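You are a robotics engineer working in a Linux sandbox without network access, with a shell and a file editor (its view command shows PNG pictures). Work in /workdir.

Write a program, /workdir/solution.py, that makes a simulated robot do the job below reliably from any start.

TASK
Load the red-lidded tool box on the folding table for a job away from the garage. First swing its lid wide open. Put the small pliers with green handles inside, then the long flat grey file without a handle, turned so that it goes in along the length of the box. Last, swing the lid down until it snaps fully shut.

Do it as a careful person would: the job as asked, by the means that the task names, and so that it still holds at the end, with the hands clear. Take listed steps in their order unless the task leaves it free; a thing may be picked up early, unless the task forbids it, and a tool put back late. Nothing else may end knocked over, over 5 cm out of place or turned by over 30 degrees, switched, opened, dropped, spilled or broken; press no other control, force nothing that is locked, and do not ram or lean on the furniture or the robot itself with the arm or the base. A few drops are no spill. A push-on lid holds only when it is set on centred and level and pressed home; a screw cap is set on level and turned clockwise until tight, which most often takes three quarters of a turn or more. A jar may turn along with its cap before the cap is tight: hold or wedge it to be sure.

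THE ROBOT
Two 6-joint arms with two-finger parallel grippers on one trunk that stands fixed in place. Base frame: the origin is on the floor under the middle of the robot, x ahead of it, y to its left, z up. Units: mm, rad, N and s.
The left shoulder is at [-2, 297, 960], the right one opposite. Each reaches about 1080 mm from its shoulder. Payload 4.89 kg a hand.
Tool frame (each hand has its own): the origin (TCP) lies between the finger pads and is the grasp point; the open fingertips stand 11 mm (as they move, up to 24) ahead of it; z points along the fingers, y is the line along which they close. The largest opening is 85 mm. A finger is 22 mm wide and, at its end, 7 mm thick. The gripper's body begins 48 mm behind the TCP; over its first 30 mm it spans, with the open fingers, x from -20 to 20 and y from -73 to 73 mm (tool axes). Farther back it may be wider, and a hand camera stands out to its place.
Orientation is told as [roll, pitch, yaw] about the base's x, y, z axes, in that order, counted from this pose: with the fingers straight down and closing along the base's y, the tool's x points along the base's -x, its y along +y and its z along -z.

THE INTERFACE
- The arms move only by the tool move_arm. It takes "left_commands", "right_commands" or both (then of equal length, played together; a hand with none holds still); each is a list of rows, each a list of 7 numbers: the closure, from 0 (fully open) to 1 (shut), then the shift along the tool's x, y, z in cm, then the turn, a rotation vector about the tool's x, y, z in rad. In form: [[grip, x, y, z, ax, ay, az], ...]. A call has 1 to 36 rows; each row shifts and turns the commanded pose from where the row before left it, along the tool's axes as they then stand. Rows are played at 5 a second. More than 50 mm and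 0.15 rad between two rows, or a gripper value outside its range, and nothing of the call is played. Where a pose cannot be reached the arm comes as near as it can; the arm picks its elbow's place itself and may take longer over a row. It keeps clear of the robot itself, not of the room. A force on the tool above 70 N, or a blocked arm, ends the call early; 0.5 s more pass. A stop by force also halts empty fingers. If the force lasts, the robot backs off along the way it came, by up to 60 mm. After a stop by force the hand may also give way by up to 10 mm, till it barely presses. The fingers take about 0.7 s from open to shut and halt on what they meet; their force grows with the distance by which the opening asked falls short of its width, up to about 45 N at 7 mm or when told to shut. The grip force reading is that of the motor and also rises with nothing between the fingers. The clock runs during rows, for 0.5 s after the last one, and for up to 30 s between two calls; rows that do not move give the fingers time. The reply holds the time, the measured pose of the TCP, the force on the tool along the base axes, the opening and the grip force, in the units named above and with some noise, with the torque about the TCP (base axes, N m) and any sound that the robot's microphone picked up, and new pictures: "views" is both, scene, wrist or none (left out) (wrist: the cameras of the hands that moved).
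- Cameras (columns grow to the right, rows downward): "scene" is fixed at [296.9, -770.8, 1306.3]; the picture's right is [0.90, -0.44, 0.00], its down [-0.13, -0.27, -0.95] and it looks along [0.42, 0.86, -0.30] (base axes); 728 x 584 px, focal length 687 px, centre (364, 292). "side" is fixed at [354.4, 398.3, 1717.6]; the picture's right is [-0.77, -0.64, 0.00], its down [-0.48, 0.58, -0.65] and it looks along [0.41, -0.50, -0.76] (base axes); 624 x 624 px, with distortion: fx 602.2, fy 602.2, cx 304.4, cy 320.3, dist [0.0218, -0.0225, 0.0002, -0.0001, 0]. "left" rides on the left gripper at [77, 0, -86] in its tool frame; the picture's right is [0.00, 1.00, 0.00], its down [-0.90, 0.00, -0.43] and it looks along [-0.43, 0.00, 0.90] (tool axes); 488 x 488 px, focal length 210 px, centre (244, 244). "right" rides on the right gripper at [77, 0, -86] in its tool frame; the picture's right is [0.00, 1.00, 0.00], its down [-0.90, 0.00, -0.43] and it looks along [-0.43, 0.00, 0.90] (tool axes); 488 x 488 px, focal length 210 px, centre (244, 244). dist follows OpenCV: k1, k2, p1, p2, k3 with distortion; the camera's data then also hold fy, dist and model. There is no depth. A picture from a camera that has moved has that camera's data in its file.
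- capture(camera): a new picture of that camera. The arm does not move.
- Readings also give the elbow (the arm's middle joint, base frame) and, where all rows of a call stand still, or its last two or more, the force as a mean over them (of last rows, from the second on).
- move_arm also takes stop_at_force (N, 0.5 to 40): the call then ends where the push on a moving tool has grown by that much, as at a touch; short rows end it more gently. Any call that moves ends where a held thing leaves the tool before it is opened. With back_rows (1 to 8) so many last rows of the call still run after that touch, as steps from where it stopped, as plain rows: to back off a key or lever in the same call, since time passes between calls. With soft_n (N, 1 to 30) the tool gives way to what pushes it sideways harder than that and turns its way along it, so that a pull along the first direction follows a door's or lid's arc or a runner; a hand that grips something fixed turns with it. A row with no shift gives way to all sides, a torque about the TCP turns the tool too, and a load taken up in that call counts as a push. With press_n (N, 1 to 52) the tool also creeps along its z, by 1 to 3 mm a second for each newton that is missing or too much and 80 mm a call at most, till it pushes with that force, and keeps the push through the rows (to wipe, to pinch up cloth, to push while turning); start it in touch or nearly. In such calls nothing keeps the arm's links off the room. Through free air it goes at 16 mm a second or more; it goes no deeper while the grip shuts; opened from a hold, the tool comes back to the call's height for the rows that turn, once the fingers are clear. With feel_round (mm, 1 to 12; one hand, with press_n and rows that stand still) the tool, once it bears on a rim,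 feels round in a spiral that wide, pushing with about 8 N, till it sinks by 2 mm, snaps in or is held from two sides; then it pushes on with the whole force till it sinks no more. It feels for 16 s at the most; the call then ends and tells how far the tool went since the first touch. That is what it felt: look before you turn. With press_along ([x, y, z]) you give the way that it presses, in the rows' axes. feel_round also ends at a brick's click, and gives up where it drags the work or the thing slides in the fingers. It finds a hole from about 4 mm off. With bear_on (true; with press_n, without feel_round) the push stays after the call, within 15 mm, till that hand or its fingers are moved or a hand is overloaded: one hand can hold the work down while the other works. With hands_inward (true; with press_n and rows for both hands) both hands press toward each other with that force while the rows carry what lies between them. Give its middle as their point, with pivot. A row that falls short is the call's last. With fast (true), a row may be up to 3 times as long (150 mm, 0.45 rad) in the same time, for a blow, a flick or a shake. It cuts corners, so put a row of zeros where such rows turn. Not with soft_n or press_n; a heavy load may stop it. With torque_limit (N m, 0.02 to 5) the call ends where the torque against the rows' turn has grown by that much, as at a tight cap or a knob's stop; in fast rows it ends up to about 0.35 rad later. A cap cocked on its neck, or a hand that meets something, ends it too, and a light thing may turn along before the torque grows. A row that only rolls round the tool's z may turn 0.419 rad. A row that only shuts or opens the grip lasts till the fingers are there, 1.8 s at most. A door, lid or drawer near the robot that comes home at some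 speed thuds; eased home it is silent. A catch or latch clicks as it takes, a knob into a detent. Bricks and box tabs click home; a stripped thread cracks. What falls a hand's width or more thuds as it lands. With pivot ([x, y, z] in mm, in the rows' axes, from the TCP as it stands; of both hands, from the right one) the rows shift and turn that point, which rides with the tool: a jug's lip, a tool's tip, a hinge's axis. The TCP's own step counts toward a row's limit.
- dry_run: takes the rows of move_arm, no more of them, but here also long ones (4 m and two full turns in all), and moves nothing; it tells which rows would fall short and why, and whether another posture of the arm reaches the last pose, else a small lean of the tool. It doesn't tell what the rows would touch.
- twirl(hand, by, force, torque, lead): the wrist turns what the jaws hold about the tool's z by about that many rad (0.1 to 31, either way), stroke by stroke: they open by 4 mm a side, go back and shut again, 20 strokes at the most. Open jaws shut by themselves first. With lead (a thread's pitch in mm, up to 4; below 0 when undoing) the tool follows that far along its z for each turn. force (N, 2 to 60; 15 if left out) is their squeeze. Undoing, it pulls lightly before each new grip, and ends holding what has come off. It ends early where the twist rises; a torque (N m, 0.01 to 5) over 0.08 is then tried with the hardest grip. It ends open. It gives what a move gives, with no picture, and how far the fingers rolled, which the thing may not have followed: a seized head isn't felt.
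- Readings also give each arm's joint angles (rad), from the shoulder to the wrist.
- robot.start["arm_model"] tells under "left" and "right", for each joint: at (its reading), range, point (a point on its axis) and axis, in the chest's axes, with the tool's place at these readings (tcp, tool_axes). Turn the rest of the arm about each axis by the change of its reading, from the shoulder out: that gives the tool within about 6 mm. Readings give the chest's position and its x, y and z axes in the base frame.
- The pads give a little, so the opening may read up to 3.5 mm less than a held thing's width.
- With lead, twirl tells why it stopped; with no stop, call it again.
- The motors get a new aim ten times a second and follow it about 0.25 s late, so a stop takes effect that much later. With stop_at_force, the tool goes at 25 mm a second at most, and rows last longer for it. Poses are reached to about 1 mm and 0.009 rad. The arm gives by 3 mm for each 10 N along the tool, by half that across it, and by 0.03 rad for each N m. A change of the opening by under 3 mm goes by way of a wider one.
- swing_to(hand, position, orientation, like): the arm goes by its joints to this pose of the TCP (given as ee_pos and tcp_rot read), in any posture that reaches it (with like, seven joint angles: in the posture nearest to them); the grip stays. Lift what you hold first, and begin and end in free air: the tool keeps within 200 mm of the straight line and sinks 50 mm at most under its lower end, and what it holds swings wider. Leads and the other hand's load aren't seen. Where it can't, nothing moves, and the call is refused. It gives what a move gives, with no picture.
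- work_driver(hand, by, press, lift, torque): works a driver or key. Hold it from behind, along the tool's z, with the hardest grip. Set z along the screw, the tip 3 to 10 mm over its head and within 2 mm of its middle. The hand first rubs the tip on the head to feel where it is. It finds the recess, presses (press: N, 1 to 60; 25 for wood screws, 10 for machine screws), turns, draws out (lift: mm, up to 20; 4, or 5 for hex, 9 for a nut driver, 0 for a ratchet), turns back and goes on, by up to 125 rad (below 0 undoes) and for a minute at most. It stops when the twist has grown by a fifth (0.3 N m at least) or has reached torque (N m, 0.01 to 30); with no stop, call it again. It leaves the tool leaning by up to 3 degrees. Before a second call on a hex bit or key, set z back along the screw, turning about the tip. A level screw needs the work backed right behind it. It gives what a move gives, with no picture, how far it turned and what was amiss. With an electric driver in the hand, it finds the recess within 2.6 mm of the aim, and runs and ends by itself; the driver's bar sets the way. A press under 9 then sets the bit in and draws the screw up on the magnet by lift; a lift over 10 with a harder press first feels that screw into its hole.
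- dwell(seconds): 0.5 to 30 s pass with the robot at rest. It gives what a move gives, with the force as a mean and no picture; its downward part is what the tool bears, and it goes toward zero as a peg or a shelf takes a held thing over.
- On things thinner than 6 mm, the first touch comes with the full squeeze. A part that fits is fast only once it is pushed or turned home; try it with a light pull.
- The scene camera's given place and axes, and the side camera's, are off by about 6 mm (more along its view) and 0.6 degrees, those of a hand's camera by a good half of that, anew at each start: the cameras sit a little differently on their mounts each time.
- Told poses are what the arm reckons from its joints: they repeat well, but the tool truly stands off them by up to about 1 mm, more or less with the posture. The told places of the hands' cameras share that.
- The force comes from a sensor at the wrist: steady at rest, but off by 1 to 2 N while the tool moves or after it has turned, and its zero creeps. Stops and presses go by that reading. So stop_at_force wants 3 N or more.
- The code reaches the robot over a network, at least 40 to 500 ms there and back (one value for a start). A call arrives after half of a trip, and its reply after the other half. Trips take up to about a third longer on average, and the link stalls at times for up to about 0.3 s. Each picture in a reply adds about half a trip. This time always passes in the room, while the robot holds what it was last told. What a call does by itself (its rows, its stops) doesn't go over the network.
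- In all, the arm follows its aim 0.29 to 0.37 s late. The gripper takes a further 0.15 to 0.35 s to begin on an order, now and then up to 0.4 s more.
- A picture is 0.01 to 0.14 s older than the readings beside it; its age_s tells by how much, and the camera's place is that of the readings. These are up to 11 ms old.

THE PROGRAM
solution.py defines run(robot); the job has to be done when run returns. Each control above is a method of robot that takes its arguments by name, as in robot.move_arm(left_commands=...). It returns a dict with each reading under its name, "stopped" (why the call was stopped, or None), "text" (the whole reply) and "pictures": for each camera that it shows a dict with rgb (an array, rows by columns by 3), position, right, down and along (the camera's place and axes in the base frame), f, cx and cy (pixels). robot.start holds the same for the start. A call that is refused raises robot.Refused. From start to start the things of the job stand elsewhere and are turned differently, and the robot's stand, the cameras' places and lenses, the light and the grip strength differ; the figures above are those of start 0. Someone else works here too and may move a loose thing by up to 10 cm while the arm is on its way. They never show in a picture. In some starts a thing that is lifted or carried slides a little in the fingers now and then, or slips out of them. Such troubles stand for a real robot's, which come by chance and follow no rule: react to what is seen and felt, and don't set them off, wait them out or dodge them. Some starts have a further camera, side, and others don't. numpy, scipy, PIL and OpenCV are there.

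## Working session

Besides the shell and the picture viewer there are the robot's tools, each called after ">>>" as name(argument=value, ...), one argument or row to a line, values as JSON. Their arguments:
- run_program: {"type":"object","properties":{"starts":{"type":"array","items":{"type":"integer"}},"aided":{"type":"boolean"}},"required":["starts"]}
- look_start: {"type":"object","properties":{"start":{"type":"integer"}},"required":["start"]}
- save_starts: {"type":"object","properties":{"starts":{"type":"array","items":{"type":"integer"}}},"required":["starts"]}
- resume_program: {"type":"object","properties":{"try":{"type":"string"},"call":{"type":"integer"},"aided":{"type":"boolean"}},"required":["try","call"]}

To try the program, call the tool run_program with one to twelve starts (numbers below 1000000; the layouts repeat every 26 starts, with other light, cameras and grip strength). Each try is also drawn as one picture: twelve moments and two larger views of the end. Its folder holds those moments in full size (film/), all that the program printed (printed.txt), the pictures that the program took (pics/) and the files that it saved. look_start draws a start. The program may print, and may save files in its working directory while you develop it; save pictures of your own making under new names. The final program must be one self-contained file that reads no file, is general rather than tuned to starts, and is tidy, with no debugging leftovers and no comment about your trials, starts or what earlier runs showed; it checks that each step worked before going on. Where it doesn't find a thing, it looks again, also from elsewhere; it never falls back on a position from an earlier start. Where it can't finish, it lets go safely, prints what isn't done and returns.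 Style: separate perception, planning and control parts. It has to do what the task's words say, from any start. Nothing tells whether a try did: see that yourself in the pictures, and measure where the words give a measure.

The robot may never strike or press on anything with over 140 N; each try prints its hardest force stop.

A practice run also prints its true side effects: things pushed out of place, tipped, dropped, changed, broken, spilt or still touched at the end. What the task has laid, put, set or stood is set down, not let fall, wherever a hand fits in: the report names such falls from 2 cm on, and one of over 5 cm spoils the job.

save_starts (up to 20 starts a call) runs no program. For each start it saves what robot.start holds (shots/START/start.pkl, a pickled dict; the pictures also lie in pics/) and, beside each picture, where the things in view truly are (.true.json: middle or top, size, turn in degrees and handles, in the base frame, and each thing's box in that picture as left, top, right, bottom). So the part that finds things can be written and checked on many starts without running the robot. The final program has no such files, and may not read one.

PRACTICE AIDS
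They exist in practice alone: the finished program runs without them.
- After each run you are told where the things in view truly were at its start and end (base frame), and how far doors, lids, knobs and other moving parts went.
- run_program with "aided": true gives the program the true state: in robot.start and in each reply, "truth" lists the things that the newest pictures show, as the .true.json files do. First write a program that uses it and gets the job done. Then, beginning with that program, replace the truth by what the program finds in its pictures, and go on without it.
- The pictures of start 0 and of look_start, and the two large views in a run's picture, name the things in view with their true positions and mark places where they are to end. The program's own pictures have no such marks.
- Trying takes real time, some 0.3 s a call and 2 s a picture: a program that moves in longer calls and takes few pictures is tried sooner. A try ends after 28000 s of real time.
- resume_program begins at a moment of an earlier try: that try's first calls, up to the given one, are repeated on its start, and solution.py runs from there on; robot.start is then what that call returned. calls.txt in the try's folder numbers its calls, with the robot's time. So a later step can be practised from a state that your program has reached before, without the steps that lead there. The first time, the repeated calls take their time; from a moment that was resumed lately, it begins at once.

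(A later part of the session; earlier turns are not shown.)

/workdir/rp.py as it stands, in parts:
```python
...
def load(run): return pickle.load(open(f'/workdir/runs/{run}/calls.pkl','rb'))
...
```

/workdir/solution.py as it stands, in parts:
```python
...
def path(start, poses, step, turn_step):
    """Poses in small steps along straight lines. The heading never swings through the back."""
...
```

>>> run_program(
  starts=[118,119,120,121,122,123,124],
)

```text
start 118: the program ran to its end; ended at 266 s after 107 calls; force stops 0; side effects: none; picture: runs/030_start118/film.png
truly, at the start (base frame, mm): tool box lid middle [773.0, -152.0, 907.0], turned to -0.0 degrees (shut 0.0, open 105.0); small pliers middle [672.0, 113.0, 746.0], turned 113.0 degrees; tool box middle [775.0, -152.0, 802.0], turned -90.0 degrees; flat file middle [583.0, 145.0, 742.0], turned 96.0 degrees
truly, at the end (base frame, mm): tool box lid middle [777.0, -145.0, 907.0], turned to -0.0 degrees (shut 0.0, open 105.0); small pliers middle [808.0, -100.0, 751.0], turned 92.0 degrees; tool box middle [779.0, -145.0, 802.0], turned -90.0 degrees; flat file middle [765.0, -123.0, 747.0], turned 91.0 degrees
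truly, parts that move: tool box lid turns from 0 (shut) to 105 (open) degrees: -0 at the start, -0 to 105 on the way, -0 at the end; small pliers handle turns from 0 (shut) to -28 (open) degrees: 0 at the start, -1.3 to 0 on the way, -1.2 at the end; circlip pliers handle turns from 0 (shut) to -28 (open) degrees: -0 at the start, -0 to -0 on the way, -0 at the end; grinding disc turns from 0 (shut) to 360 (open) degrees: -0 at the start, -0 to -0 on the way, -0 at the end; locking pliers lever turns from 0 (shut) to -25 (open) degrees: -0 at the start, -0 to -0 on the way, -0 at the end; grinder switch slides from 0 (shut) to 9 (open) mm: 0 at the start, 0 to 0 on the way, 0 at the end
Trying to lay the file in the box: the hand is no longer over the file.
The box is loaded and shut.

start 119: the program ran to its end; ended at 248 s after 98 calls; force stops 0; side effects: none; picture: runs/030_start119/film.png
truly, at the start (base frame, mm): tool box lid middle [760.0, -180.0, 907.0], turned to -0.0 degrees (shut 0.0, open 105.0); small pliers middle [672.0, 113.0, 746.0], turned 113.0 degrees; tool box middle [761.0, -180.0, 801.0], turned -87.0 degrees; flat file middle [631.0, 9.0, 742.0], turned -91.0 degrees
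truly, at the end (base frame, mm): tool box lid middle [760.0, -181.0, 907.0], turned to -0.0 degrees (shut 0.0, open 105.0); small pliers middle [783.0, -88.0, 750.0], turned 94.0 degrees; tool box middle [761.0, -181.0, 801.0], turned -87.0 degrees; flat file middle [747.0, -209.0, 746.0], turned -86.0 degrees
truly, parts that move: tool box lid turns from 0 (shut) to 105 (open) degrees: -0 at the start, -0 to 105 on the way, -0 at the end; small pliers handle turns from 0 (shut) to -28 (open) degrees: 0 at the start, -0.3 to 0 on the way, -0.2 at the end; grinding disc turns from 0 (shut) to 360 (open) degrees: -0 at the start, -0 to -0 on the way, -0 at the end; locking pliers lever turns from 0 (shut) to -25 (open) degrees: -0 at the start, -0 to -0 on the way, -0 at the end; circlip pliers handle turns from 0 (shut) to -28 (open) degrees: -0 at the start, -0 to -0 on the way, -0 at the end
The box is loaded and shut.

start 120: the program ran to its end; ended at 392 s after 137 calls; force stops 0; side effects: none; picture: runs/030_start120/film.png
truly, at the start (base frame, mm): tool box lid middle [823.0, -152.0, 907.0], turned to -0.0 degrees (shut 0.0, open 105.0); small pliers middle [722.0, 113.0, 746.0], turned 113.0 degrees; tool box middle [825.0, -152.0, 802.0], turned -90.0 degrees; flat file middle [624.0, -74.0, 742.0], turned -92.0 degrees
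truly, at the end (base frame, mm): tool box lid middle [825.0, -152.0, 907.0], turned to -0.0 degrees (shut 0.0, open 105.0); small pliers middle [855.0, -104.0, 751.0], turned 91.0 degrees; tool box middle [826.0, -152.0, 802.0], turned -90.0 degrees; flat file middle [813.0, -179.0, 747.0], turned -89.0 degrees
truly, parts that move: tool box lid turns from 0 (shut) to 105 (open) degrees: -0 at the start, -0 to 105 on the way, -0 at the end; small pliers handle turns from 0 (shut) to -28 (open) degrees: 0 at the start, -1.4 to 0 on the way, -0.9 at the end; circlip pliers handle turns from 0 (shut) to -28 (open) degrees: -0 at the start, -0 to -0 on the way, -0 at the end; grinding disc turns from 0 (shut) to 360 (open) degrees: -0 at the start, -0 to -0 on the way, -0 at the end; locking pliers lever turns from 0 (shut) to -25 (open) degrees: -0 at the start, -0 to -0 on the way, -0 at the end
Trying to lay the pliers in the box: what the right hand held has left its fingers.
Trying to lay the file in the box: what the right hand held has left its fingers.
The box is loaded and shut.

start 121: the program ran to its end; ended at 266 s after 99 calls; force stops 0; side effects: none; picture: runs/030_start121/film.png
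truly, at the start (base frame, mm): tool box lid middle [803.0, -122.0, 907.0], turned to -0.0 degrees (shut 0.0, open 105.0); small pliers middle [722.0, 163.0, 746.0], turned 113.0 degrees; tool box middle [804.0, -122.0, 801.0], turned -89.0 degrees; flat file middle [630.0, 61.0, 742.0], turned -100.0 degrees
truly, at the end (base frame, mm): tool box lid middle [804.0, -122.0, 907.0], turned to -0.0 degrees (shut 0.0, open 105.0); small pliers middle [833.0, -72.0, 750.0], turned 92.0 degrees; tool box middle [805.0, -122.0, 801.0], turned -89.0 degrees; flat file middle [788.0, -148.0, 746.0], turned -88.0 degrees
truly, parts that move: tool box lid turns from 0 (shut) to 105 (open) degrees: -0 at the start, -0 to 105 on the way, -0 at the end; small pliers handle turns from 0 (shut) to -28 (open) degrees: 0 at the start, -2.4 to 0 on the way, -2.4 at the end; grinding disc turns from 0 (shut) to 360 (open) degrees: -0 at the start, -0 to -0 on the way, -0 at the end; locking pliers lever turns from 0 (shut) to -25 (open) degrees: -0 at the start, -0 to -0 on the way, -0 at the end; circlip pliers handle turns from 0 (shut) to -28 (open) degrees: -0 at the start, -0 to -0 on the way, -0 at the end
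The box is loaded and shut.

start 122: the program ran to its end; ended at 439 s after 162 calls; force stops 0; side effects: none; picture: runs/030_start122/film.png
truly, at the start (base frame, mm): tool box lid middle [773.0, -52.0, 907.0], turned to -0.0 degrees (shut 0.0, open 105.0); small pliers middle [672.0, 213.0, 746.0], turned 113.0 degrees; tool box middle [775.0, -52.0, 802.0], turned -90.0 degrees; flat file middle [602.0, 122.0, 742.0], turned -89.0 degrees
truly, at the end (base frame, mm): tool box lid middle [775.0, -52.0, 907.0], turned to -0.0 degrees (shut 0.0, open 105.0); small pliers middle [807.0, -6.0, 751.0], turned 91.0 degrees; tool box middle [777.0, -52.0, 802.0], turned -90.0 degrees; flat file middle [765.0, -78.0, 747.0], turned -90.0 degrees
truly, parts that move: tool box lid turns from 0 (shut) to 105 (open) degrees: -0 at the start, -0 to 105 on the way, -0 at the end; small pliers handle turns from 0 (shut) to -28 (open) degrees: 0 at the start, -1.4 to 0 on the way, -0.7 at the end; circlip pliers handle turns from 0 (shut) to -28 (open) degrees: -0 at the start, -0 to -0 on the way, -0 at the end; grinding disc turns from 0 (shut) to 360 (open) degrees: -0 at the start, -0 to -0 on the way, -0 at the end; locking pliers lever turns from 0 (shut) to -25 (open) degrees: -0 at the start, -0 to -0 on the way, -0 at the end
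Trying to lay the file in the box: what the right hand held has left its fingers.
Trying to lay the file in the box: what the right hand held has left its fingers.
The box is loaded and shut.

start 123: the program ran to its end; ended at 223 s after 89 calls; force stops 0; side effects: none; picture: runs/030_start123/film.png
truly, at the start (base frame, mm): tool box lid middle [773.0, -152.0, 907.0], turned to -0.0 degrees (shut 0.0, open 105.0); small pliers middle [672.0, 113.0, 746.0], turned 113.0 degrees; tool box middle [775.0, -152.0, 802.0], turned -90.0 degrees; flat file middle [576.0, -30.0, 742.0], turned -91.0 degrees
truly, at the end (base frame, mm): tool box lid middle [775.0, -152.0, 907.0], turned to -0.0 degrees (shut 0.0, open 105.0); small pliers middle [803.0, -93.0, 751.0], turned 89.0 degrees; tool box middle [776.0, -152.0, 802.0], turned -90.0 degrees; flat file middle [756.0, -161.0, 747.0], turned -90.0 degrees
truly, parts that move: tool box lid turns from 0 (shut) to 105 (open) degrees: -0 at the start, -0 to 105 on the way, -0 at the end; small pliers handle turns from 0 (shut) to -28 (open) degrees: 0 at the start, -0.5 to 0 on the way, -0.2 at the end; circlip pliers handle turns from 0 (shut) to -28 (open) degrees: -0 at the start, -0 to -0 on the way, -0 at the end; grinding disc turns from 0 (shut) to 360 (open) degrees: -0 at the start, -0 to -0 on the way, -0 at the end; locking pliers lever turns from 0 (shut) to -25 (open) degrees: -0 at the start, -0 to -0 on the way, -0 at the end
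The box is loaded and shut.

start 124: the program ran to its end; ended at 299 s after 120 calls; force stops 0; side effects: none; picture: runs/030_start124/film.png
truly, at the start (base frame, mm): tool box lid middle [773.0, -102.0, 907.0], turned to -0.0 degrees (shut 0.0, open 105.0); small pliers middle [672.0, 163.0, 746.0], turned 113.0 degrees; tool box middle [775.0, -102.0, 802.0], turned -90.0 degrees; flat file middle [588.0, 23.0, 742.0], turned -92.0 degrees
truly, at the end (base frame, mm): tool box lid middle [776.0, -103.0, 907.0], turned to -0.0 degrees (shut 0.0, open 105.0); small pliers middle [806.0, -56.0, 751.0], turned 91.0 degrees; tool box middle [777.0, -103.0, 802.0], turned -90.0 degrees; flat file middle [762.0, -129.0, 747.0], turned -90.0 degrees
truly, parts that move: tool box lid turns from 0 (shut) to 105 (open) degrees: -0 at the start, -0 to 105 on the way, -0 at the end; small pliers handle turns from 0 (shut) to -28 (open) degrees: 0 at the start, -1.2 to 0 on the way, -1 at the end; circlip pliers handle turns from 0 (shut) to -28 (open) degrees: -0 at the start, -0 to -0 on the way, -0 at the end; grinding disc turns from 0 (shut) to 360 (open) degrees: -0 at the start, -0 to -0 on the way, -0 at the end; locking pliers lever turns from 0 (shut) to -25 (open) degrees: -0 at the start, -0 to -0 on the way, -0 at the end
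Trying to lay the file in the box: what the right hand held has left its fingers.
The box is loaded and shut.
```

```bash
cd /workdir && python - <<'E'
import glob,cv2,json,os,numpy as np
def run(s): return glob.glob(f'runs/0[23][890]_start{s}')[-1]
def tile(p,label,size):
    im=cv2.resize(cv2.imread(p)[20:400],size); im=np.clip(255*(im/255.0)**0.8,0,255).astype(np.uint8)
    cv2.putText(im,label,(5,22),0,0.7,(0,0,255),2); return im
def sheet(tiles,n,name):
    tiles+= [np.zeros_like(tiles[0])]*(-len(tiles)%n)
    cv2.imwrite(name,np.vstack([np.hstack(tiles[i:i+n]) for i in range(0,len(tiles),n)]))
sheet([tile(sorted(glob.glob(run(s)+'/pics/*.png'))[-4],str(s),(340,265)) for s in range(111,125)],4,'v/inside_030.png')
tiles=[]
for s in (99,100,104,108,120,122,124):
    ps=sorted(glob.glob(run(s)+'/pics/*.png'))
    info=[json.load(open(p[:-3]+'json')) for p in ps]
    z=[round(i['position'][2]) for i in info]
    print(s,[(os.path.basename(p)[:5],h) for p,h in zip(ps,z)][13:])
    # first view from above that follows a re-check of the box in mid-job
    for k in range(14,len(ps)-4):
        if z[k-1]>1200 and z[k-2]>1150 and z[k]<1150: tiles.append(tile(ps[k],f'{s} {os.path.basename(ps[k])[:5]}',(340,265)))
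sheet(tiles,4,'v/after_slips.png')
E
md5sum solution.py runs/028_start99/solution.py runs/030_start124/solution.py
```

```text
99 [('040_l', 1093), ('055_l', 855), ('069_r', 1147), ('071_r', 1178), ('076_l', 1093), ('082_l', 876), ('100_r', 1026), ('103_r', 1091), ('114_r', 1092), ('122_l', 835), ('143_r', 1147), ('146_r', 1178), ('149_r', 1092), ('156_l', 834), ('181_r', 1027), ('183_r', 1149), ('185_r', 1179), ('194_r', 833)]
100 [('039_l', 1092), ('045_l', 875), ('064_r', 1026), ('067_r', 1091), ('075_l', 834), ('098_r', 1146), ('101_r', 1178), ('104_r', 1092), ('112_l', 834), ('137_r', 1027), ('139_r', 1147), ('142_r', 1178), ('150_r', 832)]
104 [('038_l', 1092), ('052_l', 855), ('058_r', 1147), ('061_r', 1179), ('066_l', 1093), ('071_l', 876), ('087_l', 1028), ('092_r', 1092), ('100_l', 835), ('115_r', 1147), ('117_r', 1180), ('121_r', 1093), ('128_l', 834), ('150_r', 1147), ('152_r', 1179), ('155_r', 1093), ('162_l', 832), ('187_r', 1026), ('189_r', 1147), ('191_r', 1180), ('199_r', 832)]
108 [('040_l', 1092), ('046_l', 876), ('060_r', 1147), ('062_r', 1180), ('067_l', 1092), ('073_l', 876), ('090_r', 1027), ('093_r', 1093), ('101_l', 834), ('127_r', 1027), ('129_r', 1148), ('131_r', 1178), ('139_r', 833)]
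120 [('038_r', 1090), ('044_r', 875), ('057_r', 1147), ('060_r', 1178), ('063_r', 1093), ('069_r', 874), ('085_r', 1026), ('088_r', 1092), ('096_l', 834), ('119_r', 1147), ('121_r', 1179), ('124_r', 1091), ('132_l', 833), ('157_r', 1027), ('159_r', 1146), ('162_r', 1179), ('170_r', 831)]
122 [('038_l', 1094), ('044_l', 876), ('061_l', 1028), ('066_r', 1092), ('078_r', 1092), ('086_l', 834), ('109_r', 1149), ('111_r', 1180), ('114_r', 1092), ('125_r', 1092), ('132_l', 835), ('147_r', 1148), ('149_r', 1178), ('153_r', 1094), ('160_l', 835), ('185_r', 1028), ('187_r', 1148), ('189_r', 1178), ('197_r', 833)]
124 [('038_l', 1093), ('044_l', 876), ('063_r', 1026), ('066_r', 1091), ('075_l', 834), ('098_r', 1147), ('101_r', 1179), ('104_r', 1091), ('112_l', 834), ('137_r', 1027), ('139_r', 1148), ('142_r', 1178), ('150_r', 832)]
b8a54dccc71a80d94aade0a352e60da1  solution.py
b8a54dccc71a80d94aade0a352e60da1  runs/028_start99/solution.py
b8a54dccc71a80d94aade0a352e60da1  runs/030_start124/solution.pyTraceback (most recent call last):
  File "<stdin>", line 19, in <module>
  File "<stdin>", line 7, in sheet
IndexError: list index out of range
```

View /workdir/v/inside_030.png

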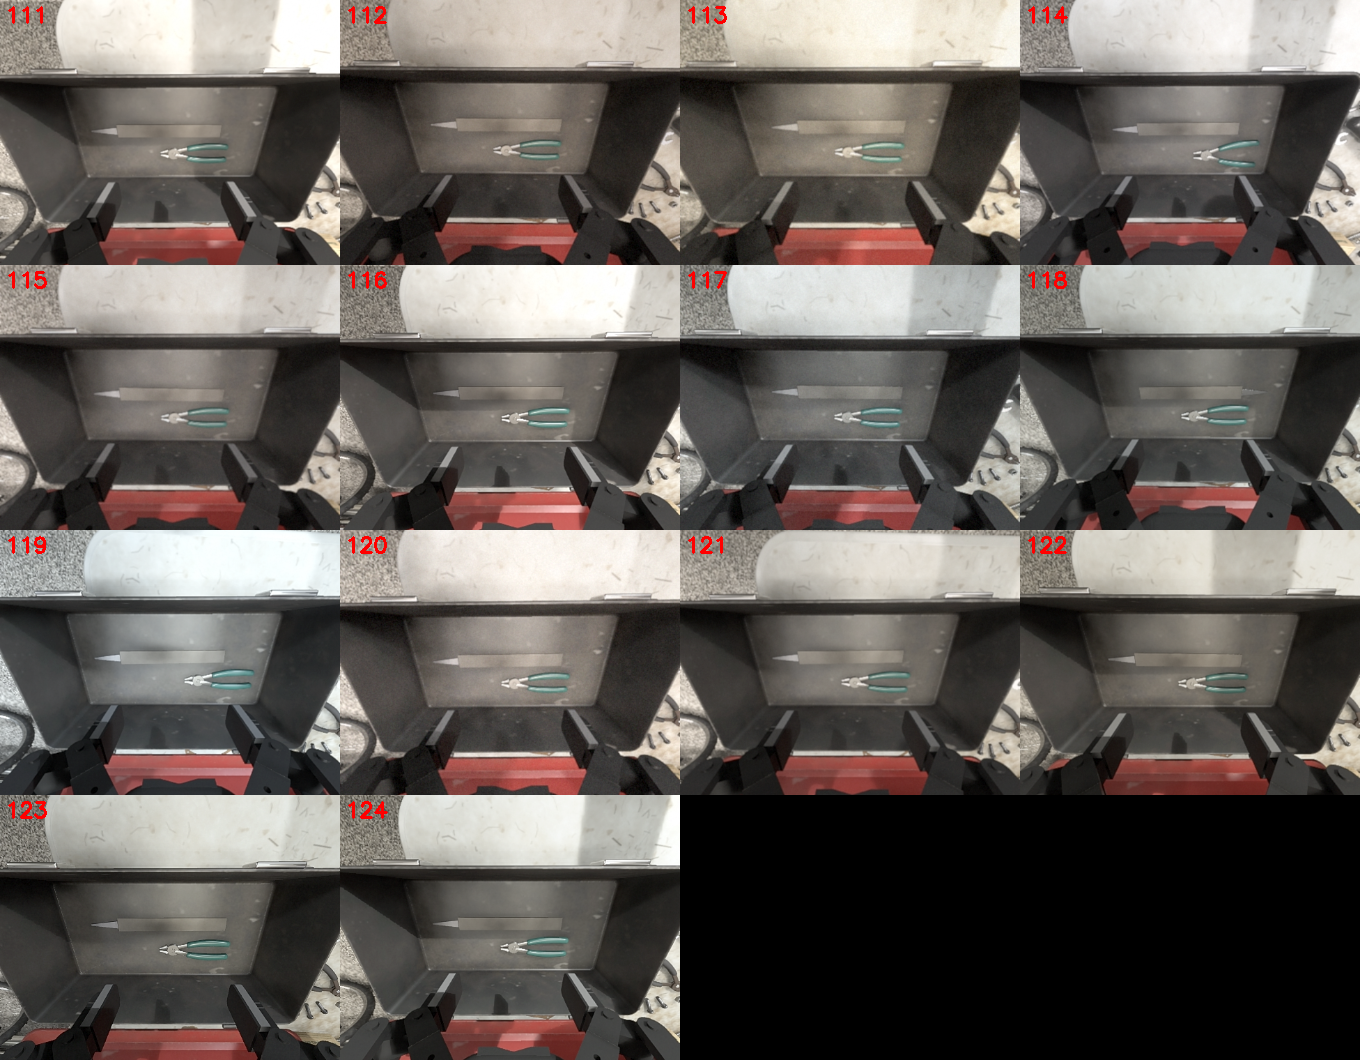

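View /workdir/v/after_slips.png

```text
The path /workdir/v/after_slips.png does not exist. Please provide a valid path.
```

```bash
cd /workdir && python - <<'E'
import glob,cv2,json,os,numpy as np
def run(s): return glob.glob(f'runs/0[23][890]_start{s}')[-1]
tiles=[]
for s in (99,100,104,108,120,122,124):
    ps=sorted(glob.glob(run(s)+'/pics/*.png'))
    z=[json.load(open(p[:-3]+'json'))['position'][2] for p in ps]
    for k in range(15,len(ps)-4):
        if z[k-1]>1165 and z[k-2]>1130:
            im=cv2.resize(cv2.imread(ps[k])[20:400],(340,265)); cv2.putText(im,f'{s} {os.path.basename(ps[k])[:5]}',(5,22),0,0.7,(0,0,255),2); tiles.append(im)
tiles+=[np.zeros_like(tiles[0])]*(-len(tiles)%4)
cv2.imwrite('v/after_slips.png',np.vstack([np.hstack(tiles[i:i+4]) for i in range(0,len(tiles),4)]))
E
```

```text
(no output)
```

View /workdir/v/after_slips.png

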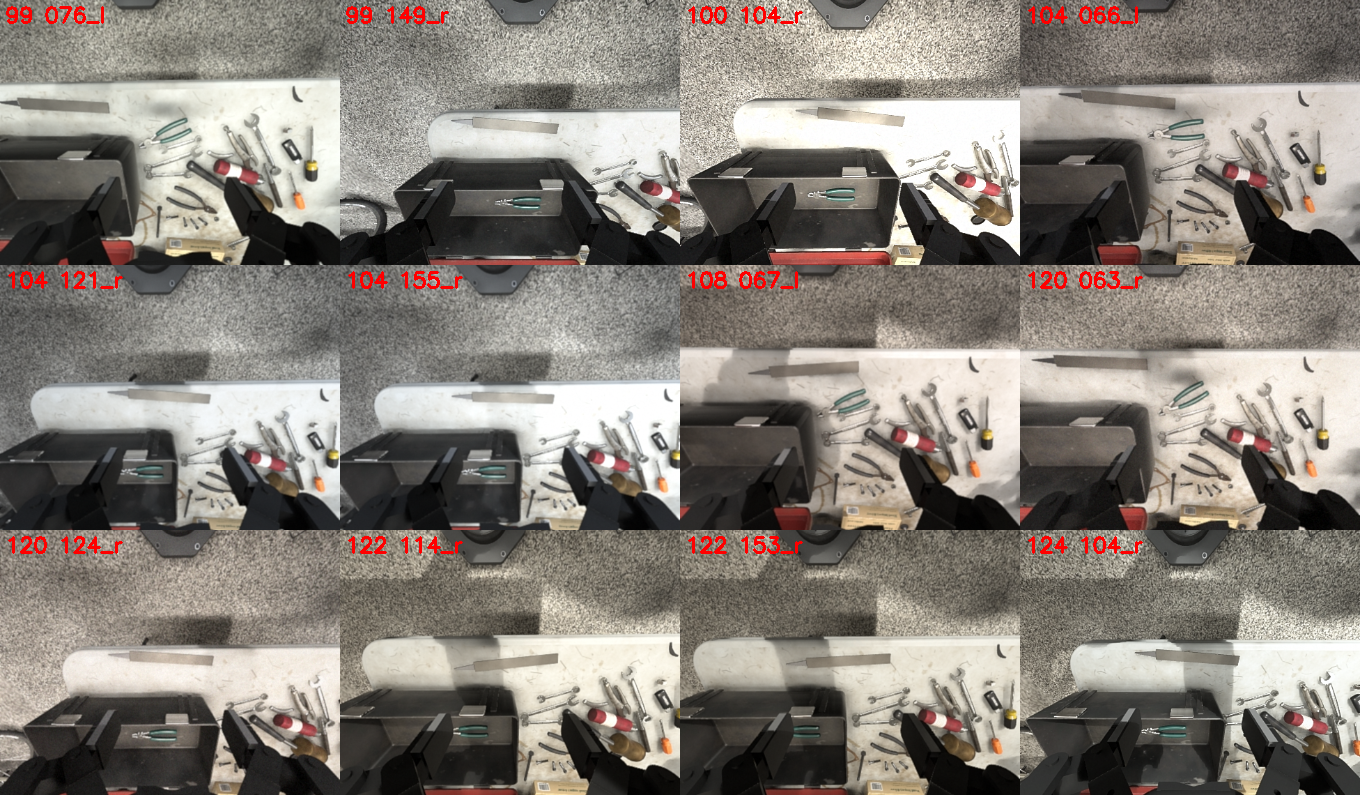

